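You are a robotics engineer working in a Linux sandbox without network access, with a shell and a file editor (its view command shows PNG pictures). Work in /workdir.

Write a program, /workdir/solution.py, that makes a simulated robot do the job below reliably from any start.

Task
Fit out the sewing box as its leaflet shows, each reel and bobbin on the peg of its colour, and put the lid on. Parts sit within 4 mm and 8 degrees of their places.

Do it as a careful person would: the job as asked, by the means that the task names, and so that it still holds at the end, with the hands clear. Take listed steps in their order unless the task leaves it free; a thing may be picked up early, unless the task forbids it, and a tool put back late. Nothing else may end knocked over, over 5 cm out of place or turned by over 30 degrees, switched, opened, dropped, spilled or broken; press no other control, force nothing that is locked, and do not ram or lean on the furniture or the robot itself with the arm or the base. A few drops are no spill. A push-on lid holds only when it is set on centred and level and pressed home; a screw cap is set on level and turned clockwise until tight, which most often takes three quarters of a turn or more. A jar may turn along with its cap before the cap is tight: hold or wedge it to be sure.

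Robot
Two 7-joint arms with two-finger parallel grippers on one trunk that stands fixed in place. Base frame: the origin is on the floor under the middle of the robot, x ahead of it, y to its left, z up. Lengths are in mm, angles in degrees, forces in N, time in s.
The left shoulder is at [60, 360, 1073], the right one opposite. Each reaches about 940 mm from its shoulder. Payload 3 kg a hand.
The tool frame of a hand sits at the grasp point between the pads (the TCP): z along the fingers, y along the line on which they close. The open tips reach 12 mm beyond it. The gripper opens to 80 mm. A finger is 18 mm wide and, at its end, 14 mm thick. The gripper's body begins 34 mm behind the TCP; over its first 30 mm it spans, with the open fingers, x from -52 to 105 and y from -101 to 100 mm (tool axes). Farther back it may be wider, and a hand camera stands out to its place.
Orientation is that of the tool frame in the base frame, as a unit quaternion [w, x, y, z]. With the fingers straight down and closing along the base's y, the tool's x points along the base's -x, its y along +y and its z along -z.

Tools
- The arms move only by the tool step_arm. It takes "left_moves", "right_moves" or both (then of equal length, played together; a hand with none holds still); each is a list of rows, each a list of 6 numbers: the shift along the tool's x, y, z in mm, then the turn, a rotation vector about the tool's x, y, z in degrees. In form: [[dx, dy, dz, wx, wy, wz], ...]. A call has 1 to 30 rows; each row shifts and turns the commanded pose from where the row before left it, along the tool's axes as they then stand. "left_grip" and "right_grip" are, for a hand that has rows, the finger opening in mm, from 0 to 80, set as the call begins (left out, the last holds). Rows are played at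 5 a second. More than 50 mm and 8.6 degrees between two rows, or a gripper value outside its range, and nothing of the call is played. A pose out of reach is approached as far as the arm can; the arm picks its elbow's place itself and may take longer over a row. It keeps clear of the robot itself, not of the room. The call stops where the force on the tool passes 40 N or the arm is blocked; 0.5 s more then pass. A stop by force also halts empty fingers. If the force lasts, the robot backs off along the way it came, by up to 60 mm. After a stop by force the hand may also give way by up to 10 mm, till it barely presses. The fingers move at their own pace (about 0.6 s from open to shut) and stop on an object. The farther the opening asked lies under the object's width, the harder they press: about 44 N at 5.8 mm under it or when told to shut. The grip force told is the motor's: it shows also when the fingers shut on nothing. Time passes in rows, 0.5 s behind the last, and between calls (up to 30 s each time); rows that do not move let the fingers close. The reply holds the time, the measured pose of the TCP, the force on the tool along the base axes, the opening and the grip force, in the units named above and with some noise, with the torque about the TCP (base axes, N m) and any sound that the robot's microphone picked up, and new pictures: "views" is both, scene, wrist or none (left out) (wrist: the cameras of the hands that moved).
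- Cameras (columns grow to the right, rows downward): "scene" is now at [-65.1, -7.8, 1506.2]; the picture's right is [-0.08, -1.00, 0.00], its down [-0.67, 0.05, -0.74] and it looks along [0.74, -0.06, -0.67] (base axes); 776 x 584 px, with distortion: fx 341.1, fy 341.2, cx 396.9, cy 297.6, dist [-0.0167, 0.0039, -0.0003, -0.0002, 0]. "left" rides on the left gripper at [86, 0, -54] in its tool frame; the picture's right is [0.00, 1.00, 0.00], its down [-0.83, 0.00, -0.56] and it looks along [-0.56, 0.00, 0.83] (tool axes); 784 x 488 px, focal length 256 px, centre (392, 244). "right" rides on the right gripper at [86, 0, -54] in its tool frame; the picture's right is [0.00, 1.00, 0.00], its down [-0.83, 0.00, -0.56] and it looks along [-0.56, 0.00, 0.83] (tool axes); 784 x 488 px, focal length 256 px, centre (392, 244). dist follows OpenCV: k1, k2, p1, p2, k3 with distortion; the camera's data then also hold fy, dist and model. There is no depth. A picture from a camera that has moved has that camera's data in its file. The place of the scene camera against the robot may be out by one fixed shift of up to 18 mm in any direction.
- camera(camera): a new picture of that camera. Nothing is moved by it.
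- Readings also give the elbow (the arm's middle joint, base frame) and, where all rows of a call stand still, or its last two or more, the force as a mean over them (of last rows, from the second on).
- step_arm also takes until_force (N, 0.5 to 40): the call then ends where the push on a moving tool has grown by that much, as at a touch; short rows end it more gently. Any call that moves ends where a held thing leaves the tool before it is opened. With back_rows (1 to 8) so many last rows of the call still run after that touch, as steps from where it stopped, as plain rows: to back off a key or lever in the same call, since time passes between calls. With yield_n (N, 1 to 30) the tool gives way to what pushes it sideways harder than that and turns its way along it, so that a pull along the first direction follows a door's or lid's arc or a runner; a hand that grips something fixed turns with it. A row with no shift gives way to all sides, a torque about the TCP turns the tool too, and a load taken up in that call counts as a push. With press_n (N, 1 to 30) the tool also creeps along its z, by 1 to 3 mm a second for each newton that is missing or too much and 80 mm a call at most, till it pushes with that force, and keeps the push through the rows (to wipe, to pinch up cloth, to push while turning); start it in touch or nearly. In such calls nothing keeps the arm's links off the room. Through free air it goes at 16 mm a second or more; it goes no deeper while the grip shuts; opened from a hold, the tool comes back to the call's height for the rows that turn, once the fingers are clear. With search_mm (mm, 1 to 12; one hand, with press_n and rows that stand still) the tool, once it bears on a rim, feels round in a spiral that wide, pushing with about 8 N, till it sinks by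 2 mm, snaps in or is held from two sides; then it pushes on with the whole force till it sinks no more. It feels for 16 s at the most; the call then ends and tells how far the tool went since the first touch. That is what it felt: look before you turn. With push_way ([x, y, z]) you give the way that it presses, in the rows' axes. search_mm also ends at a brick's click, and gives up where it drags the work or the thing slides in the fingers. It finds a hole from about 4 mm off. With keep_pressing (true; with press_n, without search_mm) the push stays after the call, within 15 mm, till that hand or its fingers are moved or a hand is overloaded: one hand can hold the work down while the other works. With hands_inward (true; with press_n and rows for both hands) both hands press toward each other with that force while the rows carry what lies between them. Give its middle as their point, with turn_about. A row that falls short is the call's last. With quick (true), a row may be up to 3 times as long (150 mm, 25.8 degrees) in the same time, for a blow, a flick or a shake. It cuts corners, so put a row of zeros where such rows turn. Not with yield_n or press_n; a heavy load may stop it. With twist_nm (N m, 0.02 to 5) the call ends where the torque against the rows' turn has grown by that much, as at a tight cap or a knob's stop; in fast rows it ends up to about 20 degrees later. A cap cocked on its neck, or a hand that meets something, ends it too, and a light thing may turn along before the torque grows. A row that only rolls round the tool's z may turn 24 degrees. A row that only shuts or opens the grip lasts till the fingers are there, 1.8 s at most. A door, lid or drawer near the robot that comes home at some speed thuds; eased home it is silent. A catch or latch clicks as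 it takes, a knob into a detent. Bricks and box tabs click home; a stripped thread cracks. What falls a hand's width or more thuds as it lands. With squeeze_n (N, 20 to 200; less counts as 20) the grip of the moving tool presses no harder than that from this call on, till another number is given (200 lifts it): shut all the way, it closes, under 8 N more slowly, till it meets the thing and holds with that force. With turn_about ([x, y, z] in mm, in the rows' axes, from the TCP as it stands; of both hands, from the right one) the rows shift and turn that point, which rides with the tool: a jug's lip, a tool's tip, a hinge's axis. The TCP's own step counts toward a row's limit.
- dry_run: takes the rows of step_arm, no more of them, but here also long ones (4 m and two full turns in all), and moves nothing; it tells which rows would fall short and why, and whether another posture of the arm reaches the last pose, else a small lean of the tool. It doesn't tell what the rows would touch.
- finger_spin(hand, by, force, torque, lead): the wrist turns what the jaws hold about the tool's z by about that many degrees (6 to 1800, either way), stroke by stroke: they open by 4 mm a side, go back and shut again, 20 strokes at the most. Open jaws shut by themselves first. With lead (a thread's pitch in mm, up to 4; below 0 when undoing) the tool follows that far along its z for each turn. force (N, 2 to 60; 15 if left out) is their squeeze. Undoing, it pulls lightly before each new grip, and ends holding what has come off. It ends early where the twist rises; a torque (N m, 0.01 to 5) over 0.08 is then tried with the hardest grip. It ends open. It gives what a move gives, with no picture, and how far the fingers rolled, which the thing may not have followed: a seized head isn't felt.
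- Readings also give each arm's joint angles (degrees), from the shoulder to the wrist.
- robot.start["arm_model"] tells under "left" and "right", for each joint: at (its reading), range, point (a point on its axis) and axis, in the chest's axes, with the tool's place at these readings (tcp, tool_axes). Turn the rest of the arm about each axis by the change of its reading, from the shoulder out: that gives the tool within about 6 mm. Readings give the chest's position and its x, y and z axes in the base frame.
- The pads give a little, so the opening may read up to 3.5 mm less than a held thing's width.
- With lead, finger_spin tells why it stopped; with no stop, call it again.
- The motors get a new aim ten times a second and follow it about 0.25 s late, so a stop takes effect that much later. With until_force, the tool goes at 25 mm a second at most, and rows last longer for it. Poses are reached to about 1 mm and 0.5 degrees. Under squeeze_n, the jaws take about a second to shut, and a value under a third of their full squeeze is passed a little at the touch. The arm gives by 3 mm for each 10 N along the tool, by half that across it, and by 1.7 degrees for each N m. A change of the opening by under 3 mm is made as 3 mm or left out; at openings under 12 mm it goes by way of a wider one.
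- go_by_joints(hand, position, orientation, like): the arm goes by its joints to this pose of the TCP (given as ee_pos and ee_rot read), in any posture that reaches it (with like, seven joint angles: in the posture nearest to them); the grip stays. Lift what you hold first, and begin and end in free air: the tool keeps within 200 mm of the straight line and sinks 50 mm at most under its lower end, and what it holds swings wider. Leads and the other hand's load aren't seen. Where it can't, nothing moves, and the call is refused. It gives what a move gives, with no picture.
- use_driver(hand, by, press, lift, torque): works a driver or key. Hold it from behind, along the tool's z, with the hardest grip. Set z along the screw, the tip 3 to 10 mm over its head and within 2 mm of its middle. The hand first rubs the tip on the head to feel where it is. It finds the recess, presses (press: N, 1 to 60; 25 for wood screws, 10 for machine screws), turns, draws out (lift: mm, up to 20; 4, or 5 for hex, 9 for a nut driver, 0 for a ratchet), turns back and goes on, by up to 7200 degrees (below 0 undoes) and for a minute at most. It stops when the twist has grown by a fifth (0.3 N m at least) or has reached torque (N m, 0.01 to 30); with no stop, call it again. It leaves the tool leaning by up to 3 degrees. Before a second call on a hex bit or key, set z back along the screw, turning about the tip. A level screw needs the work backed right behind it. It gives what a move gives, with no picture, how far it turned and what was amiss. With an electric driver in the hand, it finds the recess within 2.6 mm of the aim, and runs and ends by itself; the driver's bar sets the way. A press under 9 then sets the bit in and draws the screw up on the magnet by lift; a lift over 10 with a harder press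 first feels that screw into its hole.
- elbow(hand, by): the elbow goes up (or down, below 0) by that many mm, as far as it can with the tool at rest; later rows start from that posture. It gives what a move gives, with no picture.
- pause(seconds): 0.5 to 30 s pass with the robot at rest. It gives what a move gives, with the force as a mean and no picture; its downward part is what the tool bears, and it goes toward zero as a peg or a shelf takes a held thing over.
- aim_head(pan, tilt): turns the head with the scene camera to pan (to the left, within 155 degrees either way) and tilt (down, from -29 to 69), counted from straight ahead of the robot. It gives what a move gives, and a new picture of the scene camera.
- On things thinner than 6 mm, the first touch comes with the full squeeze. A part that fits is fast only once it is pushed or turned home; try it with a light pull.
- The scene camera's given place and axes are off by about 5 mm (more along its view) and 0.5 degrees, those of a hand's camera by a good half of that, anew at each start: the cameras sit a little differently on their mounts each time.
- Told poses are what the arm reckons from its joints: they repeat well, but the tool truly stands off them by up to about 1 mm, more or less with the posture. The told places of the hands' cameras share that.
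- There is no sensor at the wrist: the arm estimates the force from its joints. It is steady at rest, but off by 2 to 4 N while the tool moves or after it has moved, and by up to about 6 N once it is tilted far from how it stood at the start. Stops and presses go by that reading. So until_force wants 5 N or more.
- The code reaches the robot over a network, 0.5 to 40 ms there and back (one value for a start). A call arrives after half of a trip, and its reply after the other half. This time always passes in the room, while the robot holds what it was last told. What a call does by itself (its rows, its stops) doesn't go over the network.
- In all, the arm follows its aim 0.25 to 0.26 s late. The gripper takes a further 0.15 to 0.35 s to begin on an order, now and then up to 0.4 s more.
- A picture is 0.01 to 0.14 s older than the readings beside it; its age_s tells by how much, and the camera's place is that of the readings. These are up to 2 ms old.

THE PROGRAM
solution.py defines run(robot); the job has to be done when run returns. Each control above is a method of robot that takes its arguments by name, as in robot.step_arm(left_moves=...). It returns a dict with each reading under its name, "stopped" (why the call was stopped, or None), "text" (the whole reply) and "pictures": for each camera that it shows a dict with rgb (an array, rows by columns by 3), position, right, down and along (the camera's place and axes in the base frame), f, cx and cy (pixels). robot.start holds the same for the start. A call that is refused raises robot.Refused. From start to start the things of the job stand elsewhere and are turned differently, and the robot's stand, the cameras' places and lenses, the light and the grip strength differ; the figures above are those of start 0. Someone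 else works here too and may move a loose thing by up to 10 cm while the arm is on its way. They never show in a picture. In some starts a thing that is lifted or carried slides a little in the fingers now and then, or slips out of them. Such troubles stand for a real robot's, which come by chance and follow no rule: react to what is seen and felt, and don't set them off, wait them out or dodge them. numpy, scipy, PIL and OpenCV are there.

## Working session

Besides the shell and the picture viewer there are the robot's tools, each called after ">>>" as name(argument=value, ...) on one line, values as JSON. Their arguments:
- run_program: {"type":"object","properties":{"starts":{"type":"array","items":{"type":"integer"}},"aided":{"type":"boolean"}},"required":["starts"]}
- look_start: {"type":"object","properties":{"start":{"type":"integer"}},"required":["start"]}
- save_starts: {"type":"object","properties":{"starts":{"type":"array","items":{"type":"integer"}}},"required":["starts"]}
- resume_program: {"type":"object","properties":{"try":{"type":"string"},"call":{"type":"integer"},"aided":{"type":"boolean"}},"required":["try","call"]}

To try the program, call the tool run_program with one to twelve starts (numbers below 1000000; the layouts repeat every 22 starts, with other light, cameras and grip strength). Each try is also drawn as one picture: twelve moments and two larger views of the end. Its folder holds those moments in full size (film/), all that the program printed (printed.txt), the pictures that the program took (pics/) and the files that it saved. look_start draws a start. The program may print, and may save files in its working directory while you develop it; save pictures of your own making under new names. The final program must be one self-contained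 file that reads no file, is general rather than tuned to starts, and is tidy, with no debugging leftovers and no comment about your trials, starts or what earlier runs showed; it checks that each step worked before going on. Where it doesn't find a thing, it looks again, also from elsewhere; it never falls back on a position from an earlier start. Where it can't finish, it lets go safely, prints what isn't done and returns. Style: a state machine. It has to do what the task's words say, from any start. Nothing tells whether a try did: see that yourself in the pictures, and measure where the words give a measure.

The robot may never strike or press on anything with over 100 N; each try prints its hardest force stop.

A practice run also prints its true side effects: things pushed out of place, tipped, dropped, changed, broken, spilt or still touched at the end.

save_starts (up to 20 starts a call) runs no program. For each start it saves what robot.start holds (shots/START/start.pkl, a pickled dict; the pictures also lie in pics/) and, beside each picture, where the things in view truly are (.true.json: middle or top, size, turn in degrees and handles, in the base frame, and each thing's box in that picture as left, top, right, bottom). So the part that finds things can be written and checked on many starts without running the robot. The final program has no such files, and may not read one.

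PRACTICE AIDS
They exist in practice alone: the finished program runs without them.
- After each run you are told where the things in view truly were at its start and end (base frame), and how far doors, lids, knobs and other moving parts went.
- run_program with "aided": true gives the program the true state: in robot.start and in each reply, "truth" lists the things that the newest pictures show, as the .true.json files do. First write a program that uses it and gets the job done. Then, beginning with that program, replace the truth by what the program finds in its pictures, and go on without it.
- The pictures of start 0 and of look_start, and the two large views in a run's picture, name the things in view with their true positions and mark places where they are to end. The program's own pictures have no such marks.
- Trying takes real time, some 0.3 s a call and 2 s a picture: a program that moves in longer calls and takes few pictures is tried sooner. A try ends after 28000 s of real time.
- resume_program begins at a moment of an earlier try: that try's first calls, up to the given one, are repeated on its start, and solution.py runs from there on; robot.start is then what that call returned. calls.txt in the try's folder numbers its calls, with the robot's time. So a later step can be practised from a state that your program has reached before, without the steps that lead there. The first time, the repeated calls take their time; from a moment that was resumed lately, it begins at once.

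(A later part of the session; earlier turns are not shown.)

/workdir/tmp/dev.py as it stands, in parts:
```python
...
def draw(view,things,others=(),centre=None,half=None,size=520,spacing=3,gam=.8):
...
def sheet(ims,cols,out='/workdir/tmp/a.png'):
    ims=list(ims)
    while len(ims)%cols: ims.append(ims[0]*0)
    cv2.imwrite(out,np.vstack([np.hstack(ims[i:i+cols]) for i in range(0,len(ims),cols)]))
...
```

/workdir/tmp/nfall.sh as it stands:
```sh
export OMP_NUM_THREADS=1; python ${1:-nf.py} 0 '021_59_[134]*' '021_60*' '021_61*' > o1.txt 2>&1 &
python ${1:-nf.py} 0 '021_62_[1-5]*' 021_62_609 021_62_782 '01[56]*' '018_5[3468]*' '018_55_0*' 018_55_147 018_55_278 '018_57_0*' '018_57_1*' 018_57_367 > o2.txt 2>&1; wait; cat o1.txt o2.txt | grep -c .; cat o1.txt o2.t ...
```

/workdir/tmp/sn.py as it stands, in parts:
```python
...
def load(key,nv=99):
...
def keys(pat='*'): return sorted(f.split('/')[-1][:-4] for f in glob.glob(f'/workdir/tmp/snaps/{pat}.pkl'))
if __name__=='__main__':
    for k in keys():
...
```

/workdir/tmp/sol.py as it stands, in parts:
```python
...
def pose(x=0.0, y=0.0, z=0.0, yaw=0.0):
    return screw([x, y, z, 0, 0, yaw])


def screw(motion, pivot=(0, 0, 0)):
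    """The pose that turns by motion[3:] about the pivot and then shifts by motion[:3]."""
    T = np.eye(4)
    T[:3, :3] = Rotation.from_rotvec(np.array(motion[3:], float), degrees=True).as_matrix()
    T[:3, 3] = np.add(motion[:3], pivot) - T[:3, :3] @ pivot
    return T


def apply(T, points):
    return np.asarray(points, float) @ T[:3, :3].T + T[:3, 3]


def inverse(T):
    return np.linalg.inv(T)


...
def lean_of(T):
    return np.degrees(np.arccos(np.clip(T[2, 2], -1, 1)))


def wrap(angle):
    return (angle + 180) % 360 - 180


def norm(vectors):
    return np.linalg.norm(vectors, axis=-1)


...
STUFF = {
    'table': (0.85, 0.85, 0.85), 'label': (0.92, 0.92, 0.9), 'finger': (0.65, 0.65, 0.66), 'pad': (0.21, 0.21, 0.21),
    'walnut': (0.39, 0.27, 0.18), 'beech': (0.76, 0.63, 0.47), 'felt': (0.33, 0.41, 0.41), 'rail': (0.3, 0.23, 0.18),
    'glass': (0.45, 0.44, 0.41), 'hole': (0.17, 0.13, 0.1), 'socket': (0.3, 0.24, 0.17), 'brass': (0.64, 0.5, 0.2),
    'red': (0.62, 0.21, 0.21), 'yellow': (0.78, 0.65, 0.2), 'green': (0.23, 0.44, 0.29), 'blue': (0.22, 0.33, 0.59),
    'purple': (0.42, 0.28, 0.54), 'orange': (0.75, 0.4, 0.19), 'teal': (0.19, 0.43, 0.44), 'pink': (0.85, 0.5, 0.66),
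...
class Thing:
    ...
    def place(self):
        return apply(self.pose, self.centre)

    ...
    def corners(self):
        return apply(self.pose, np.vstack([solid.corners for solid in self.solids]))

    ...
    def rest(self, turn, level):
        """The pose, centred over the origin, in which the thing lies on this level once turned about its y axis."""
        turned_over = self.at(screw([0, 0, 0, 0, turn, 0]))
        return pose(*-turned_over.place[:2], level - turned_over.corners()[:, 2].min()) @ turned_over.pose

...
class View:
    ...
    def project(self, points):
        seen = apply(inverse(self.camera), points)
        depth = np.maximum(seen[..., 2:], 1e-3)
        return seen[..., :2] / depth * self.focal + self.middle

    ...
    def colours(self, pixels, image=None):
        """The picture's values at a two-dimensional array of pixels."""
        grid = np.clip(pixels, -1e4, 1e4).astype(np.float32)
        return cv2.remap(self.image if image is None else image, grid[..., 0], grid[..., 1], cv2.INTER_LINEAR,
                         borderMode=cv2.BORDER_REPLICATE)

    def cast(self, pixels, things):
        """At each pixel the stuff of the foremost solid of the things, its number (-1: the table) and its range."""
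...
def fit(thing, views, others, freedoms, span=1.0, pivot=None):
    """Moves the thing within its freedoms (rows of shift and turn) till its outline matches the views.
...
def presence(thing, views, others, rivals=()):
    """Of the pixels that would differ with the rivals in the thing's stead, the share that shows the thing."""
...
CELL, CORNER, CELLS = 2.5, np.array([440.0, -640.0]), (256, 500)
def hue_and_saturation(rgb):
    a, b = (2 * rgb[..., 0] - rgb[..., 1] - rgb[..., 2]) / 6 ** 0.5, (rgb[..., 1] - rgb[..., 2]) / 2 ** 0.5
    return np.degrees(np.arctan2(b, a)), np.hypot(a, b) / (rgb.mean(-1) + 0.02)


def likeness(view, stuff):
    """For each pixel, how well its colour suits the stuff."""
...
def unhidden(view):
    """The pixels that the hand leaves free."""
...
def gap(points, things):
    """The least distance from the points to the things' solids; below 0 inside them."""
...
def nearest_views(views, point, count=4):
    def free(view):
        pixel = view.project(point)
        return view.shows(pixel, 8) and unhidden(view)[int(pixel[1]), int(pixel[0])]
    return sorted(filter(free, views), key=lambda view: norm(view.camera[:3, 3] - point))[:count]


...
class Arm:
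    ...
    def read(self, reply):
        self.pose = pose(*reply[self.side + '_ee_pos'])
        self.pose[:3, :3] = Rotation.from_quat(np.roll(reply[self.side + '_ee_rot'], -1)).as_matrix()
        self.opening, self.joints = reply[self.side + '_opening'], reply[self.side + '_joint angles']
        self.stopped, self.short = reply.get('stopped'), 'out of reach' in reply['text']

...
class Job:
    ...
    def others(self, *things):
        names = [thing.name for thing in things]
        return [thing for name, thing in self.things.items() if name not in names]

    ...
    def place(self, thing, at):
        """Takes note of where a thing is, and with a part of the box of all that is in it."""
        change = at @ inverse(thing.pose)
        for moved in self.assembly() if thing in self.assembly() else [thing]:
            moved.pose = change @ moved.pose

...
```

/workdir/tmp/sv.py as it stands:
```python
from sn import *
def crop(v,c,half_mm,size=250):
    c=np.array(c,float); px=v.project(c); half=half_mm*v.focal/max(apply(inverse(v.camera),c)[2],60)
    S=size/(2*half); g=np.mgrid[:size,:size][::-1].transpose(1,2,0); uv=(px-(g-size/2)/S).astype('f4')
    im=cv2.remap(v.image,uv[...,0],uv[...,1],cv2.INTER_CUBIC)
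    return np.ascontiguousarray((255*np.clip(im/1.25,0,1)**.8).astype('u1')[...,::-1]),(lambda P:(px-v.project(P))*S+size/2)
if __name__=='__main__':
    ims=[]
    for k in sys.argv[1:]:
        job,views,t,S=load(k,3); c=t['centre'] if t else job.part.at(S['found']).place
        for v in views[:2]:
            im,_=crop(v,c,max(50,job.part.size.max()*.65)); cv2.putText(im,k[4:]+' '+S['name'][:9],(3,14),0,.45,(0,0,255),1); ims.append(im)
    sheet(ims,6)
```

```bash
cd /workdir/tmp; cat > nf.py <<'EOF'
from sn import *
LAYERS = np.arange(0, 112, 4)
TH=15; NEG=1.0

def warp(view, image, height):
    """A picture as it falls on the level plane at this height."""
    lens = np.array([[view.focal, 0, view.middle[0]], [0, view.focal, view.middle[1]], [0, 0, 1]])
    plane = inverse(view.camera)[:3] @ [[0, CELL, CORNER[0]], [CELL, 0, CORNER[1]], [0, 0, height], [0, 0, 1]]
    return cv2.warpPerspective(image, lens @ plane, CELLS[::-1], flags=cv2.WARP_INVERSE_MAP + cv2.INTER_LINEAR)

def colourful(stuff):
    return np.ptp(STUFF[stuff]) > 0.1

class Coat:
    """Points spread over the outside of a thing, about its centre, where it shows one of its main colours."""

    def __init__(self, thing):
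        points, normals, stuffs = [], [], []
        for solid in thing.solids:
            skin = solid.skin(1.5)
            faces = solid.planes[(skin @ solid.planes[:, :3].T + solid.planes[:, 3]).argmax(1), :3]
            bare = np.min([other.distance(skin + 0.02 * faces) for other in thing.solids], axis=0) > 0
            points += list(skin[bare] - thing.centre)
            normals += list(faces[bare])
            stuffs += [solid.stuff] * bare.sum()
        self.stuffs = [stuff for stuff, count in collections.Counter(stuffs).most_common()
                       if count > 0.12 * len(stuffs) and colourful(stuff)]
        some = np.random.default_rng(0).choice(np.flatnonzero(np.isin(stuffs, self.stuffs)), 300, replace=False)
        self.points, self.normals = np.array(points)[some], np.array(normals)[some]
        self.kinds = np.array([self.stuffs.index(stuffs[k]) for k in some])


def clues(view, stuffs, width, others):
    """For each pixel, how far the eye gets there, and whether it speaks for or against each stuff of a lost thing.
    A colour counts for nothing where known things account for it, or over areas much wider than the thing."""
    pixels = np.mgrid[:view.size[1]:2, :view.size[0]:2][::-1].reshape(2, -1).T + 0.5
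    known, _, reach = (values.reshape(view.size[::-1] // 2).repeat(2, 0).repeat(2, 1) for values in view.cast(pixels, [view.hand, *others]))
    layers = [np.minimum(reach, 2000) * (unhidden(view) > 0)]
    shown = [(likeness(view, stuff) > TH).astype(np.uint8) for stuff in stuffs]
    (hue, saturation), void = view.memo['hue'], False
    for stuff in filter(colourful, set(known[::2, ::2].flat)):
        its_hue, its_saturation = hue_and_saturation(np.array(STUFF[stuff]))
        void |= (ndimage.maximum_filter(known == stuff, 7) & (np.abs(wrap(hue - its_hue)) < 20)
                 & (saturation < 1.6 * its_saturation) & (view.image.sum(-1) < 1.8 * sum(STUFF[stuff])))
    for own in shown:
        wide = cv2.morphologyEx(cv2.dilate(own, np.ones((5, 5))), cv2.MORPH_OPEN, np.ones((int(2 * width) + 7,) * 2))
        layers.append(np.where(own, ~void & (wide == 0), -NEG))
    return np.dstack(layers).astype(np.float32)


def evidence(images, table):
    """For the room over the table, layer by layer, how much the views' clues speak for the lost thing being there."""
    total, weights = np.zeros((2, len(LAYERS), *CELLS), np.float32)
    x, y = (CORNER[:, None, None] + CELL * np.indices(CELLS)).astype(np.float32)
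    for view, image in images.items():
        ex, ey, ez = view.camera[:3, 3].tolist()
        for k, height in enumerate((table + LAYERS).tolist()):
            reach, vote = cv2.split(warp(view, image, height))[:2]
            distance = np.sqrt((x - ex) ** 2 + (y - ey) ** 2 + (height - ez) ** 2)
            weight = (distance < reach + 3) * (250 / distance) ** 2
            total[k] += weight * np.where(vote < 0, 2 * vote, vote)
            weights[k] += weight
    return total / (weights + 1)


def match(coat, images, turns, places, spot):
    """How much of what speaks for the thing it covers in each of these poses, less what speaks against it."""
    axes, total = turns.as_matrix().transpose(0, 2, 1).astype(np.float32), 0
    points, normals = coat.points @ axes + places[:, None], coat.normals @ axes
    for view, image in images.items():
        toward = view.camera[:3, 3] - points
        distance = norm(toward)
        area = np.maximum((toward * normals).sum(-1), 0) * norm(view.camera[:3, 3] - spot) ** 2 / distance ** 3
        seen = view.colours(view.project(points), image)
        total += (area * (distance < seen[..., 0] + 2) * seen[:, np.arange(len(coat.kinds)), 1 + coat.kinds]).mean(1)
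    return 4 * total / len(images)


def hunches(thing, views, others, table):
    """Poses, turned any way, in which the thing would account for colours that nothing else does."""
    coat, dice = Coat(thing), np.random.default_rng(0)
    images = {view: clues(view, coat.stuffs, np.median(thing.size), others) for view in views}
    volume = ndimage.gaussian_filter(evidence(images, table), 1)
    cells = np.argwhere(volume > 0.08)
    seeds = np.c_[CORNER + CELL * cells[:, 1:], table + LAYERS[cells[:, 0]]]
    odds = volume[tuple(cells.T)] ** 2 / (150 + norm((seeds - thing.place)[:, :2])) / (60 + LAYERS[cells[:, 0]])
    for _ in range(3):
        if not odds.any():
            return
        spot = seeds[odds.argmax()]
        near = {view: images[view] for view in nearest_views(views, spot)}
        local = odds * (norm((seeds - spot)[:, :2]) < 15 + 0.3 * thing.size.max())
        odds = odds * (local == 0)
        if not near:
            continue
        def merit(turns, places):
            heights = turns.as_matrix()[:, 2] @ coat.points.T + places[:, 2:] - table
            return match(coat, near, turns, places, spot) - 0.03 * np.maximum(-heights.min(1), 0) - GRAV * heights.mean(1)
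        level = Rotation.from_euler('yz', np.c_[dice.choice(thing.turns, NS), dice.uniform(0, 360, NS)], degrees=True)
        turns = Rotation.from_rotvec(dice.normal(size=(NS, 3)) * dice.choice([0.02, 0.1, 0.4], (NS, 1))) * level
        places = dice.choice(seeds, NS, p=local / local.sum()) - turns.apply(0.8 * dice.choice(coat.points, NS))
        best = np.argsort(-merit(turns, places))[:NB]
        turns, places = turns[best], places[best]
        for scale in np.geomspace(5, 0.8, NI):
            jolts = dice.normal(size=(NB * 12, 6)) * scale * (dice.random((NB * 12, 6)) < 0.5)
            jolts[::12], parents = 0, np.arange(NB).repeat(12)
            turns = Rotation.from_rotvec(jolts[:, 3:] * 2 / SZ(thing)) * turns[parents] if 0 else turns[parents] * Rotation.from_rotvec(jolts[:, 3:] * 2 / SZ(thing))
            places = places[parents] + jolts[:, :3]
            merits = merit(turns, places)
            best = merits.reshape(NB, 12).argmax(1) + 12 * np.arange(NB)
            turns, places, merits = turns[best], places[best], merits[best]
        for k in range(NB):
            yield merits[k], screw([*places[k], *turns[k].as_rotvec(degrees=True)]) @ pose(*-thing.centre)
NS,NB,NI,GRAV=1500,20,20,0.001
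SZ=lambda t: np.array([np.delete(t.size,k).max() for k in range(3)])

def apart(a, b):
    if a.round:
        return norm(a.place - b.place) + a.size.max() / 2 * min(norm(a.pose[:3, 2] - s * b.pose[:3, 2]) for s in (1, -1))
    return norm(np.sort(a.corners(), axis=0) - np.sort(b.corners(), axis=0)).max()

def levelled(thing):
    """The thing's pose once it is tipped onto the nearest of the sides that it can rest on."""
    up = thing.pose[2, :3]
    spin = pose(yaw=np.degrees(np.arctan2(-up[1], -up[0])) * thing.round)
    side = max((spin[:3, :3] @ thing.rest(turn, 0)[2, :3] for turn in thing.turns), key=up.dot)
    tip = Rotation.align_vectors([0, 0, 1], thing.pose[:3, :3] @ side)[0].as_rotvec(degrees=True)
    return screw([0, 0, 0, *tip], thing.place) @ thing.pose

def hunt(thing, views, others, table, dbg=0):
    tried, best = [], (0.0, thing)
    for merit, at in sorted(hunches(thing, views, others, table), key=first)[::-1]:
        if len(tried) >= 6:
            break
        if any(apart(thing.at(at), other) < 4 for other in tried) or sum(norm(thing.at(at).place - other.place) < 25 for other in tried) >= 3:
            continue
        tried.append(thing.at(at))
        near = nearest_views(views, tried[-1].place)
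        turn = min(200 / thing.size.max(), 6)
        for start, lean, bonus in ((at, turn, 0), (levelled(tried[-1]), 0, BONUS)):
            trial = thing.at(start); fr = np.diag([2, 2, 3, lean, lean, turn]); fr = fr[fr.any(1)]
            fit(trial, near, others, fr)
            trial.pose = right_way_round(trial, near, others)
            score = (fit(trial, near, others, fr / 2) + presence(trial, near, others)) / 2
            if dbg: print('   m %.2f'%merit, tried[-1].place.round(), round(lean_of(at)), '>', trial.place.round(), round(lean_of(trial.pose)), '%.2f p%.2f'%(score,presence(trial,near,others)))
            best = max(best, (score + bonus + MW * min(merit, 0.8), trial), key=first)
    return best
MW=0.3; BONUS=0.02

def right_way_round(thing, views, others):
    best = thing
    for axis in thing.pose[:3, :3].T[:1 if thing.round else 3]:
        rival = thing.at(screw([0, 0, 0, *180 * axis], thing.place) @ thing.pose)
        if thing.name not in ('rack', 'lid', 'box', 'holder') or axis is None or np.allclose(axis, thing.pose[:3, 2]):
            fit(rival, views, others, np.eye(6)[:3] * 0.7)
            if presence(rival, views, others, [best]) > 0.5:
                best = rival
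    return best.pose

if __name__=='__main__':
    from sv import crop
    K=[k for p in sys.argv[2:] for k in keys(p)]; ims=[]
    for k in K:
        job,views,t,S=load(k,3); t0=time.process_time()
        s,f=hunt(job.part,views,job.others(job.part),job.table,int(sys.argv[1]))
        e=norm(f.place-t['centre']) if t else -1; l=lean_of(f.pose); tl=t and t.get('tilt',0)
        sym=S['name'].split()[-1] in ('reel','bobbin')
        bad=not t or e>3 or min(abs(l-tl),abs(180-l-tl) if sym else 99)>5 or s<0.8
        print('*' if bad else ' ',k,S['name'][:10],'%.2f e%.0f l%.0f/%s %.0fs'%(s,e,l,tl,time.process_time()-t0),flush=True)
EOF
timeout 570 bash nfall.sh
```

```text
60
* 021_59_409 blue reel 0.80 e292 l16/90 3s	* 021_60_241 blue reel 0.67 e338 l73/0 3s
* 021_60_340 green bobb 0.92 e1 l180/90 2s	* 021_60_661 button tin 1.14 e-1 l180/None 3s
* 021_60_694 button tin 1.06 e-1 l0/None 3s	* 021_60_715 lid 1.01 e-1 l10/None 8s
* 021_61_381 green reel 0.58 e17 l0/0 3s	* 021_61_443 blue reel 0.47 e264 l0/0 2s
* 021_62_404 blue bobbi 0.87 e241 l125/0 3s	* 021_62_609 button tin 1.06 e-1 l82/None 4s
* 021_62_782 lid 0.85 e-1 l13/None 8s	* 015_28_505 lid 0.47 e-1 l0/None 3s
* 015_28_772 lid 0.90 e-1 l1/None 5s	* 016_43_111 rack 0.51 e-1 l0/None 2s
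* 016_51_087 second sho 1.22 e-1 l90/None 3s	* 018_55_098 first shor 1.07 e3 l100/90 5s
* 018_57_100 first shor 1.15 e1 l61/56 5s	
```

```bash
cd /workdir/tmp; python nf.py 1 021_59_409 021_60_241 021_60_340 021_61_443 021_62_404 015_28_505 016_43_111 021_60_694| sed 's/  */ /g; s/\. / /g'; cat > nv.py <<'EOF'
from nf import *
from sv import crop
ims=[]
for k in sys.argv[1:]:
    job,views,t,S=load(k,3); c=t['centre'] if t else job.part.place; coat=Coat(job.part); half=max(50,job.part.size.max()*.65)
    for v in views:
        ims.append(crop(v,c,half)[0]); e=clues(v,coat.stuffs,np.median(job.part.size),job.others(job.part))[...,1]
        v.image=np.dstack([e<0,e>0,e==0]).astype('f4'); ims.append(crop(v,c,half)[0])
sheet(ims,6)
EOF
python nv.py 021_59_409 021_60_241 021_61_443 021_62_404 016_43_111
```

```text
 m 0.96 [ 707 -478 847.] 166 > [ 707 -478 848.] 166 0.50 p0.89
 m 0.96 [ 707 -478 847.] 166 > [ 707 -478 847.] 180 0.43 p0.85
 m 0.93 [ 709 -485 844.] 169 > [ 709 -485 844.] 169 0.50 p0.90
 m 0.93 [ 709 -485 844.] 169 > [ 709 -485 842.] 180 0.48 p0.91
 m 0.91 [ 709 -489 843.] 169 > [ 709 -489 843.] 169 0.48 p0.90
 m 0.91 [ 709 -489 843.] 169 > [ 709 -489 843.] 180 0.44 p0.88
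 m 0.86 [ 703 -453 854.] 165 > [ 703 -453 855.] 165 0.52 p0.89
 m 0.86 [ 703 -453 854.] 165 > [ 703 -453 854.] 180 0.43 p0.86
 m 0.83 [ 702 -456 849.] 17 > [ 701 -456 846.] 16 0.56 p0.94
 m 0.83 [ 702 -456 849.] 17 > [ 702 -456 847.] 180 0.50 p0.92
 m 0.81 [ 699 -452 848.] 26 > [ 699 -452 849.] 155 0.47 p0.89
 m 0.81 [ 699 -452 848.] 26 > [ 699 -452 849.] 180 0.51 p0.93
* 021_59_409 blue reel 0.80 e292 l16/90 4s
 m 0.62 [ 794 -518 769.] 109 > [ 794 -518 770.] 70 0.48 p0.87
 m 0.62 [ 794 -518 769.] 109 > [ 794 -518 770.] 90 0.45 p0.85
 m 0.62 [ 791 -512 773.] 107 > [ 792 -512 773.] 73 0.48 p0.86
 m 0.62 [ 791 -512 773.] 107 > [ 791 -512 773.] 90 0.46 p0.86
 m 0.61 [ 792 -522 768.] 107 > [ 792 -522 768.] 73 0.45 p0.88
 m 0.61 [ 792 -522 768.] 107 > [ 792 -522 768.] 90 0.43 p0.86
 m 0.58 [ 799 -533 761.] 105 > [ 799 -533 761.] 105 0.44 p0.88
 m 0.58 [ 799 -533 761.] 105 > [ 799 -533 761.] 90 0.44 p0.88
 m 0.57 [ 779 -510 789.] 24 > [ 779 -509 788.] 25 0.49 p0.83
 m 0.57 [ 779 -510 789.] 24 > [ 779 -510 789.] 0 0.42 p0.77
 m 0.56 [ 754 -476 820.] 150 > [ 754 -476 820.] 150 0.29 p0.58
 m 0.56 [ 754 -476 820.] 150 > [ 755 -476 820.] 180 0.36 p0.61
* 021_60_241 blue reel 0.67 e338 l73/0 4s
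 m 0.68 [ 744 -110 757.] 166 > [ 743 -110 757.] 165 0.69 p0.93
 m 0.68 [ 744 -110 757.] 166 > [ 742 -109 757.] 180 0.70 p0.92
 m 0.67 [ 745 -110 757.] 167 > [ 745 -113 757.] 166 0.66 p0.94
 m 0.67 [ 745 -110 757.] 167 > [ 743 -109 757.] 180 0.68 p0.91
 m 0.66 [ 745 -112 761.] 155 > [ 743 -110 760.] 155 0.67 p0.95
 m 0.66 [ 745 -112 761.] 155 > [ 744 -111 760.] 180 0.68 p0.96
* 021_60_340 green bobb 0.92 e1 l180/90 3s
 m 0.66 [ 682 -310 854.] 18 > [ 682 -310 854.] 18 0.25 p0.50
 m 0.66 [ 682 -310 854.] 18 > [ 682 -310 854.] 0 0.25 p0.50
 m 0.62 [ 686 -313 853.] 13 > [ 686 -313 853.] 13 0.25 p0.50
 m 0.62 [ 686 -313 853.] 13 > [ 686 -313 853.] 0 0.25 p0.50
 m 0.61 [ 688 -329 846.] 156 > [ 688 -329 846.] 156 0.25 p0.50
 m 0.61 [ 688 -329 846.] 156 > [ 688 -329 846.] 180 0.25 p0.50
 m 0.59 [ 691 -332 844.] 90 > [ 691 -332 844.] 90 0.25 p0.50
 m 0.59 [ 691 -332 844.] 90 > [ 691 -332 844.] 90 0.25 p0.50
 m 0.56 [ 694 -341 856.] 69 > [ 694 -341 856.] 69 0.25 p0.50
 m 0.56 [ 694 -341 856.] 69 > [ 694 -341 856.] 90 0.25 p0.50
 m 0.55 [ 706 -363 832.] 102 > [ 706 -363 832.] 102 0.25 p0.50
 m 0.55 [ 706 -363 832.] 102 > [ 706 -363 832.] 90 0.25 p0.50
* 021_61_443 blue reel 0.47 e264 l0/0 3s
 m 1.44 [ 623 -454 806.] 124 > [ 622 -453 805.] 125 0.63 p1.00
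 m 1.44 [ 623 -454 806.] 124 > [ 623 -453 805.] 90 0.55 p1.00
 m 1.43 [ 625 -433 815.] 105 > [ 625 -432 815.] 105 0.28 p0.52
 m 1.43 [ 625 -433 815.] 105 > [ 625 -433 815.] 90 0.28 p0.52
 m 1.43 [ 623 -432 816.] 106 > [ 622 -432 816.] 106 0.29 p0.52
 m 1.43 [ 623 -432 816.] 106 > [ 622 -432 816.] 90 0.30 p0.54
 m 1.42 [ 622 -430 817.] 123 > [ 621 -430 815.] 122 0.30 p0.50
 m 1.42 [ 622 -430 817.] 123 > [ 622 -430 817.] 90 0.28 p0.52
 m 1.38 [ 624 -461 802.] 111 > [ 624 -461 802.] 111 0.50 p1.00
 m 1.38 [ 624 -461 802.] 111 > [ 624 -461 802.] 90 0.50 p1.00
 m 1.35 [ 624 -465 799.] 94 > [ 624 -465 799.] 94 0.59 p1.00
 m 1.35 [ 624 -465 799.] 94 > [ 624 -465 799.] 90 0.58 p1.00
* 021_62_404 blue bobbi 0.87 e241 l125/0 4s
 m 2.26 [686 453 877.] 39 > [685 459 874.] 39 0.23 p0.39
 m 2.26 [686 453 877.] 39 > [685 454 876.] 0 0.14 p0.24
 m 0.67 [578 384 861.] 15 > [578 384 861.] 15 0.25 p0.50
 m 0.67 [578 384 861.] 15 > [578 384 861.] 0 0.25 p0.50
 m 0.62 [571 401 837.] 17 > [571 401 837.] 17 0.25 p0.50
 m 0.62 [571 401 837.] 17 > [571 401 837.] 0 0.25 p0.50
 m 0.59 [588 381 855.] 12 > [588 381 855.] 12 0.25 p0.50
 m 0.59 [588 381 855.] 12 > [588 381 855.] 0 0.25 p0.50
 m 0.50 [596 460 830.] 60 > [596 460 830.] 60 0.25 p0.50
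 m 0.50 [596 460 830.] 60 > [596 460 830.] 0 0.25 p0.50
 m 0.44 [601 423 818.] 16 > [601 423 818.] 16 0.25 p0.50
 m 0.44 [601 423 818.] 16 > [601 423 818.] 0 0.25 p0.50
* 015_28_505 lid 0.47 e-1 l0/None 5s
 m 3461.26 [610 -65 885.] 79 > [610 -66 884.] 79 0.21 p0.33
 m 3461.26 [610 -65 885.] 79 > [612 -67 881.] 104 0.19 p0.32
 m 3.71 [581 5 891.] 44 > [581 5 891.] 44 0.25 p0.50
 m 3.71 [581 5 891.] 44 > [581 5 891.] 0 0.25 p0.50
 m 2.86 [588 23 874.] 112 > [588 23 874.] 112 0.25 p0.50
 m 2.86 [588 23 874.] 112 > [588 23 874.] 104 0.25 p0.50
 m 2.62 [586 -4 884.] 33 > [586 -4 884.] 33 0.25 p0.50
 m 2.62 [586 -4 884.] 33 > [586 -4 884.] 0 0.25 p0.50
 m 2.30 [547 24 849.] 117 > [547 24 849.] 117 0.25 p0.50
 m 2.30 [547 24 849.] 117 > [547 24 849.] 104 0.25 p0.50
 m 2.28 [558 36 884.] 90 > [558 36 884.] 90 0.25 p0.50
 m 2.28 [558 36 884.] 90 > [558 36 884.] 104 0.25 p0.50
* 016_43_111 rack 0.51 e-1 l0/None 4s
 m 1.09 [744 -78 775.] 20 > [742 -78 775.] 17 0.69 p0.91
 m 1.09 [744 -78 775.] 20 > [744 -76 766.] 0 0.79 p0.91
 m 1.09 [742 -77 771.] 9 > [743 -76 768.] 8 0.75 p0.91
 m 1.09 [742 -77 771.] 9 > [744 -76 766.] 0 0.80 p0.91
 m 1.08 [743 -77 769.] 13 > [743 -76 768.] 10 0.72 p0.91
 m 1.08 [743 -77 769.] 13 > [744 -76 766.] 0 0.80 p0.91
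* 021_60_694 button tin 1.06 e-1 l0/None 5s
```

View /workdir/tmp/a.png

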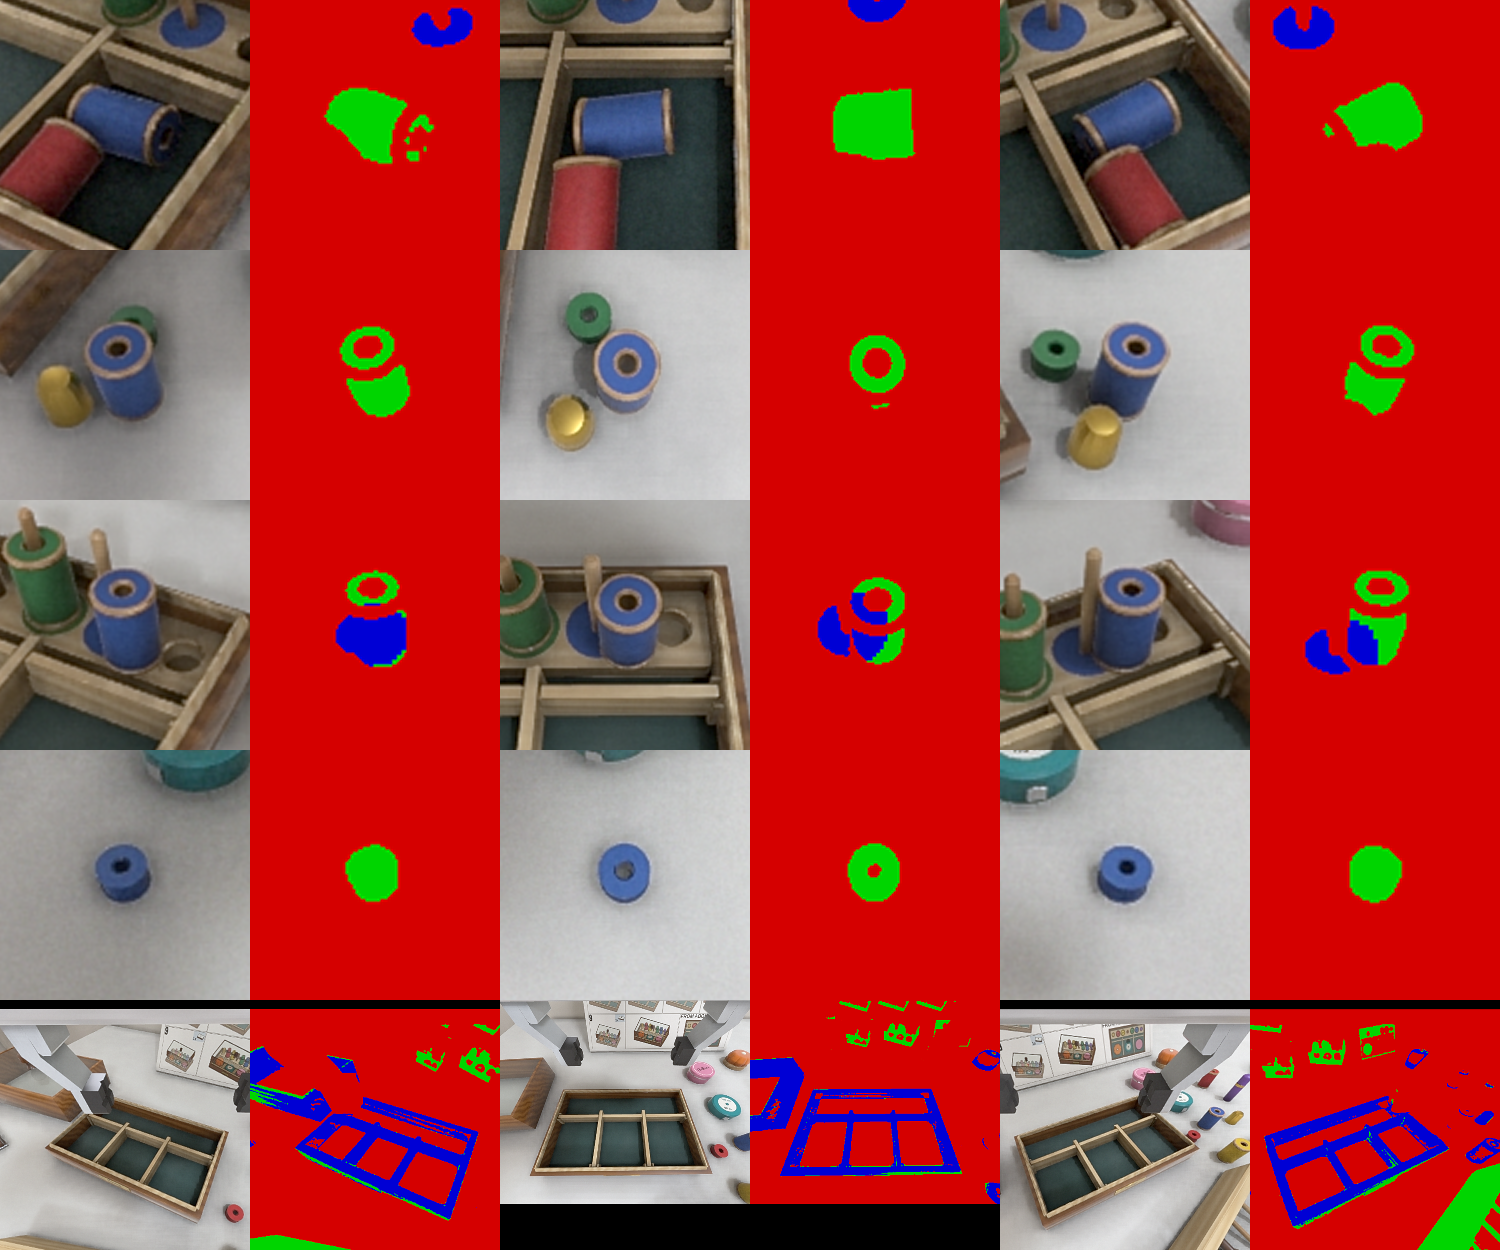

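```bash
cd /workdir/tmp; python - <<'EOF'
s=open('nf.py').read()
s=s.replace("area = np.maximum((toward * normals).sum(-1), 0) * norm(view.camera[:3, 3] - spot) ** 2 / distance ** 3","area = np.maximum((toward * normals).sum(-1), 0) / distance")
s=s.replace("return 4 * total / len(images)","return 4 * total / max(len(images), 3)")
s=s.replace("weight = (distance < reach + 3) * (250 / distance) ** 2","weight = (distance < reach + 3) * np.minimum(250 / distance, 1) ** 2").replace("(weights + 1)","(weights + 1.5)")
s=s.replace("/ (150 + norm((seeds - thing.place)[:, :2])) / (60 + LAYERS[cells[:, 0]])","/ (100 + norm((seeds - thing.place)[:, :2])) ** 2 / (60 + LAYERS[cells[:, 0]])")
s=s.replace("volume = ndimage.gaussian_filter(evidence(images, table), 1)","volume = ndimage.gaussian_filter(np.maximum(evidence(images, table), 0), 1)")
s=s.replace("for _ in range(3):\n        if not odds","for _ in range(4):\n        if not odds").replace("< 15 + 0.3 * thing.size.max()","< 30 + 0.2 * thing.size.max()")
s=s.replace("dice.choice(seeds, NS, p=local / local.sum())","dice.choice(seeds, NS, p=local ** 2 / (local ** 2).sum())")
open('nf.py','w').write(s)
EOF
timeout 570 bash nfall.sh; cat > t6.py <<'EOF'
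from nf import *
from sv import crop
ims=[]
for k,n in (('021_62_609','button tin'),('021_60_584','button tin'),('021_60_661','button tin'),('021_62_590','tape measure'),('021_60_553','thimble'),('021_60_584','pincushion')):
    job,views,t,S=load(k,3); f=job.things[n]
    if n==S['name']: f=hunt(f,views,job.others(f),job.table)[1]
    for v in views[:2]: ims.append(draw(v,[f],job.others(f),size=370,spacing=4))
sheet(ims,4)
EOF
python t6.py
```

```text
60
* 021_60_140 red reel 0.72 e267 l115/0 3s	* 021_60_241 blue reel 0.65 e363 l117/0 3s
* 021_60_340 green bobb 0.90 e1 l180/90 2s	* 021_60_661 button tin 1.13 e-1 l180/None 3s
* 021_60_694 button tin 1.06 e-1 l164/None 4s	* 021_60_715 lid 0.90 e-1 l10/None 7s
* 021_61_381 green reel 0.67 e30 l93/0 3s	* 021_61_443 blue reel 0.31 e331 l0/0 2s
* 021_62_133 red reel 0.81 e317 l110/0 4s	* 021_62_609 button tin 1.04 e-1 l82/None 3s
* 021_62_782 lid 0.60 e-1 l8/None 8s	* 015_28_505 lid 0.90 e-1 l1/None 6s
* 015_28_772 lid 0.87 e-1 l1/None 5s	* 016_43_111 rack 0.48 e-1 l104/None 2s
* 016_51_087 second sho 1.22 e-1 l90/None 4s	* 018_53_043 long divid 1.04 e14 l180/7 6s
* 018_56_041 long divid 1.08 e19 l171/8 6s	* 018_58_057 long divid 1.12 e2 l103/128 5s
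* 018_57_044 long divid 1.03 e9 l177/8 6s	
```

View /workdir/tmp/a.png

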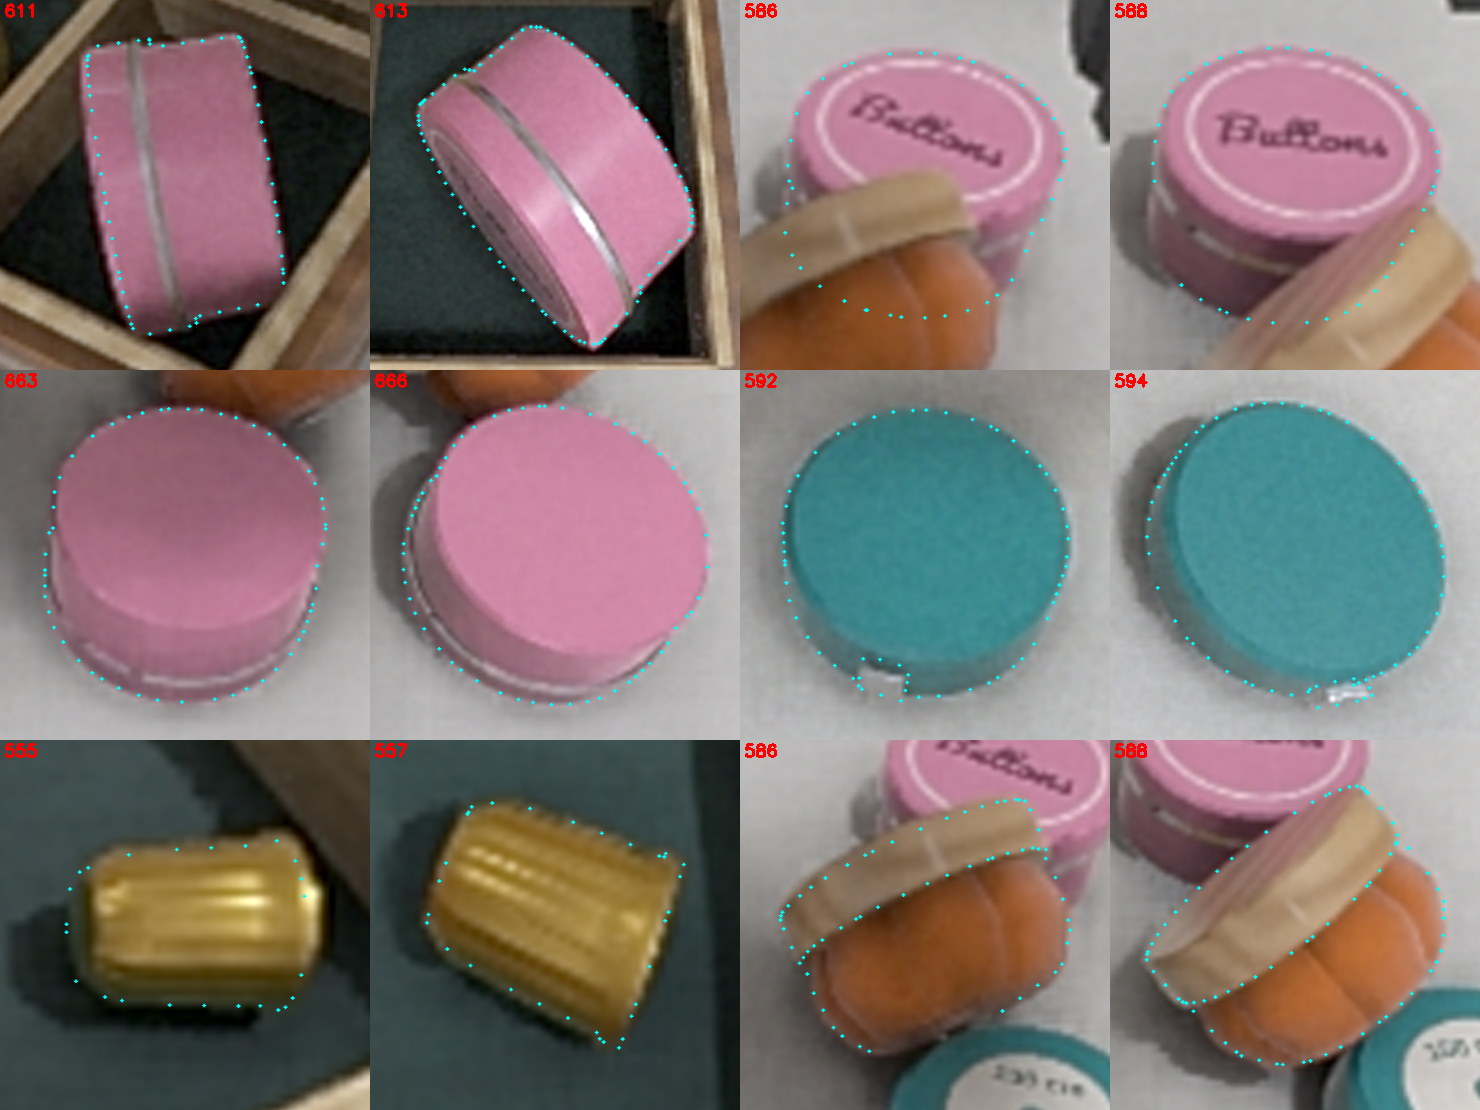

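```bash
cd /workdir/tmp; python - <<'EOF'
s=open('nf.py').read()
a=s.index("        for k in range(NB):\n            yield"); b=s.index("NS,NB,NI")
s=s[:a]+'''        found = []
        for k in np.argsort(-merits):
            trial = thing.at(screw([*places[k], *turns[k].as_rotvec(degrees=True)]) @ pose(*-thing.centre))
            if len(found) < 3 and all(apart(trial, other) > 4 for other in found):
                found.append(trial)
                yield merits[k], trial
'''+s[b:]
a=s.index("def hunt("); b=s.index("MW=0.3")
s=s[:a]+'''def leeway(thing, level=False):
    axes = thing.pose[:3, :3].T
    shifts = np.c_[axes * (2 + thing.size[:, None] / 40), np.zeros((3, 3))]
    turns = np.eye(3)[2:] * min(200 / thing.size.max(), 6) if level else axes * np.minimum(200 / SZ(thing), 8)[:, None]
    return np.vstack([shifts, np.c_[0 * turns, turns]])

def borne(thing, others, table):
    points = apply(pose(z=-3) @ thing.pose, thing.skin)
    return points[:, 2].min() < table + 2 or gap(points, others) < 1

def hunt(thing, views, others, table, dbg=0):
    best = (0.0, thing)
    for count, (merit, hunch) in enumerate(hunches(thing, views, others, table)):
        near = nearest_views(views, hunch.place)
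        for start, level in ((hunch.pose, False), (levelled(hunch), True)):
            trial = thing.at(start)
            if fit(trial, near, others, leeway(trial, level)) < 0.3: continue
            trial.pose = right_way_round(trial, near, others)
            score = (fit(trial, near, others, leeway(trial, level) / 2) + presence(trial, near, others)) / 2
            b = borne(trial, others, table)
            if dbg: print('   m %.2f'%merit, hunch.place.round(), round(lean_of(hunch.pose)), '>', trial.place.round(), round(lean_of(trial.pose)), '%.2f p%.2f'%(score,presence(trial,near,others)), b)
            best = max(best, (score + BONUS * level + MW * min(merit, 0.5) - 0.2 * (not b) - 0.0003 * norm((trial.place - thing.place)[:2]), trial), key=first)
        if count % 3 == 2 and best[0] > 0.93: break
    return best
'''+s[b:]
s=s.replace("fit(rival, views, others, np.eye(6)[:3] * 0.7)","fit(rival, views, others, leeway(rival)[:3] / 2)").replace("np.where(own, ~void & (wide == 0), -NEG)","np.where(own, ~void & (wide == 0), -NEG * (cv2.morphologyEx(np.max(shown, axis=0), cv2.MORPH_CLOSE, np.ones((7, 7))) <= np.max(shown, axis=0)))")
open('nf.py','w').write(s)
EOF
timeout 570 bash nfall.sh;  python nf.py 1 021_60_241 021_61_443 018_56_041 021_62_782| sed 's/  */ /g; s/\. / /g'
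```

```text
60
* 021_60_140 red reel 0.60 e23 l90/0 4s	* 021_60_340 green bobb 0.87 e2 l154/90 2s
* 021_60_661 button tin 1.02 e-1 l180/None 2s	* 021_60_694 button tin 0.99 e-1 l0/None 3s
* 021_60_715 lid 0.90 e-1 l10/None 8s	* 021_61_381 green reel 0.68 e25 l132/0 4s
* 021_61_443 blue reel 0.39 e189 l124/0 3s	* 021_62_609 button tin 0.96 e-1 l82/None 2s
* 021_62_782 lid 0.82 e-1 l13/None 10s	* 015_28_505 lid 0.93 e-1 l0/None 11s
* 015_28_772 lid 0.87 e-1 l1/None 10s	* 016_43_111 rack 1.00 e-1 l104/None 3s
* 016_51_087 second sho 1.12 e-1 l90/None 3s	* 018_56_041 long divid 0.96 e12 l180/8 4s
* 018_55_043 long divid 0.95 e11 l5/8 4s	* 018_55_098 first shor 0.97 e2 l96/90 3s
 m 0.19 [ 712 -184 760.] 1 > [ 713 -184 759.] 1 0.81 p0.82 True
 m 0.19 [ 712 -184 760.] 1 > [ 712 -184 759.] 0 0.81 p0.82 True
 m 0.19 [ 715 -184 761.] 16 > [ 712 -184 759.] 1 0.81 p0.82 True
 m 0.19 [ 715 -184 761.] 16 > [ 712 -184 759.] 0 0.80 p0.82 True
 m 0.19 [ 714 -182 761.] 18 > [ 713 -185 759.] 4 0.77 p0.80 True
 m 0.19 [ 714 -182 761.] 18 > [ 712 -184 758.] 0 0.80 p0.82 True
 021_60_241 blue reel 0.89 e1 l0/0 6s
 m 0.40 [973 -15 793.] 122 > [974 -15 795.] 124 0.52 p0.79 False
* 021_61_443 blue reel 0.39 e189 l124/0 3s
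 m 0.95 [797 12 753.] 76 > [794 14 754.] 117 0.75 p0.93 True
 m 0.95 [797 12 753.] 76 > [796 13 753.] 90 0.60 p0.79 True
 m 0.91 [791 21 762.] 2 > [789 14 762.] 2 0.79 p0.93 True
 m 0.91 [791 21 762.] 2 > [788 14 764.] 180 0.79 p0.94 True
 m 0.89 [797 12 750.] 103 > [796 13 751.] 63 0.72 p0.93 True
 m 0.89 [797 12 750.] 103 > [798 13 753.] 90 0.59 p0.80 True
* 018_56_041 long divid 0.96 e12 l180/8 6s
 m 0.18 [789 61 812.] 6 > [785 64 808.] 13 0.77 p0.87 True
 m 0.15 [797 74 790.] 3 > [794 70 790.] 8 0.63 p0.91 True
 m 0.10 [783 60 812.] 14 > [785 64 808.] 13 0.77 p0.87 True
 m 0.18 [788 66 818.] 10 > [785 64 808.] 13 0.77 p0.88 True
 m 0.13 [791 76 804.] 7 > [787 60 807.] 12 0.62 p0.84 True
 m 0.14 [787 55 813.] 5 > [785 64 808.] 13 0.77 p0.88 True
 m 0.12 [796 65 802.] 8 > [787 61 808.] 12 0.61 p0.85 True
* 021_62_782 lid 0.82 e-1 l13/None 18s
```

```bash
cd /workdir/tmp; python - <<'EOF'
s=open('nf.py').read()
s=s.replace("count > 0.12 * len(stuffs)","count > 0.3 * len(stuffs)").replace("np.where(own, ~void & (wide == 0), -NEG","np.where(own, np.where(void, VOID, 1) * (wide == 0), -NEG").replace("TH=15;","VOID=0.25; TH=15;").replace("volume > 0.08","volume > 0.04").replace("np.ones((7, 7))) <=","np.ones((11, 11))) <=")
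open('nf.py','w').write(s)
EOF
python -c "
from nf import *
print({k:Coat(m).stuffs for k,m in MODELS.items() if k[:4] not in ('yell','gree','blue','seco','box','hold')})"
timeout 570 bash nfall.sh
```

```text
{'lid': ['walnut'], 'rack': ['beech'], 'long divider': ['beech'], 'first short divider': ['beech'], 'needle case': ['purple'], 'thimble': ['brass'], 'pincushion': ['orange', 'beech'], 'tape measure': ['teal'], 'button tin': ['pink'], 'red reel': ['red', 'beech'], 'red bobbin': ['red']}
60
* 021_60_140 red reel 0.57 e39 l76/0 4s	* 021_60_340 green bobb 0.85 e2 l156/90 5s
* 021_60_535 thimble 0.93 e2 l180/0 5s	* 021_60_661 button tin 1.02 e-1 l180/None 2s
* 021_60_694 button tin 1.05 e-1 l165/None 3s	* 021_60_715 lid 0.91 e-1 l10/None 8s
* 021_61_326 yellow ree 0.81 e13 l134/0 7s	* 021_61_381 green reel 0.69 e25 l90/0 5s
* 021_61_443 blue reel 0.61 e12 l50/0 3s	* 021_62_609 button tin 0.96 e-1 l82/None 3s
* 021_62_782 lid 0.82 e-1 l13/None 10s	* 015_28_505 lid 0.92 e-1 l0/None 14s
* 015_28_772 lid 0.88 e-1 l1/None 10s	* 016_43_111 rack 0.00 e-1 l1/None 4s
* 016_51_087 second sho 1.12 e-1 l90/None 3s	* 018_53_043 long divid 1.02 e5 l175/7 4s
* 018_56_041 long divid 1.00 e9 l3/8 7s	* 018_58_057 long divid 1.04 e2 l103/128 4s
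* 018_55_043 long divid 0.94 e12 l176/8 4s	
```

```bash
cd /workdir/tmp; cat > t7.py <<'EOF'
from nf import *
from sv import crop
ims=[]
for k,idx in (('021_59_409',(0,2)),('021_60_182',(0,2)),('021_62_176',(0,2)),('021_62_258',(0,2)),('021_61_140',(0,2)),('021_60_340',(0,2))):
    job,views,t,S=load(k,3)
    for i in idx: ims.append(crop(views[i],t['centre'],28,240)[0])
sheet(ims,6)
EOF
python t7.py; ls ../start0/pics; python -c "
import json
for t in json.load(open('/workdir/shots/0/pics/000_scene.true.json'))['things'][:8] if 0 else json.load(open('/workdir/shots/0/pics/000_scene.true.json'))[4:6]: print(t)" 2>&1 | tail -3
```

```text
000_left.json
000_left.png
000_right.json
000_right.png
000_scene.json
000_scene.png
    for t in json.load(open('/workdir/shots/0/pics/000_scene.true.json'))['things'][:8] if 0 else json.load(open('/workdir/shots/0/pics/000_scene.true.json'))[4:6]: print(t)
                                                                                                  ~~~~~~~~~~~~~~~~~~~~~~~~~~~~~~~~~~~~~~~~~~~~~~~~~~~~~~~~~~~~^^^^^
KeyError: slice(4, 6, None)
```

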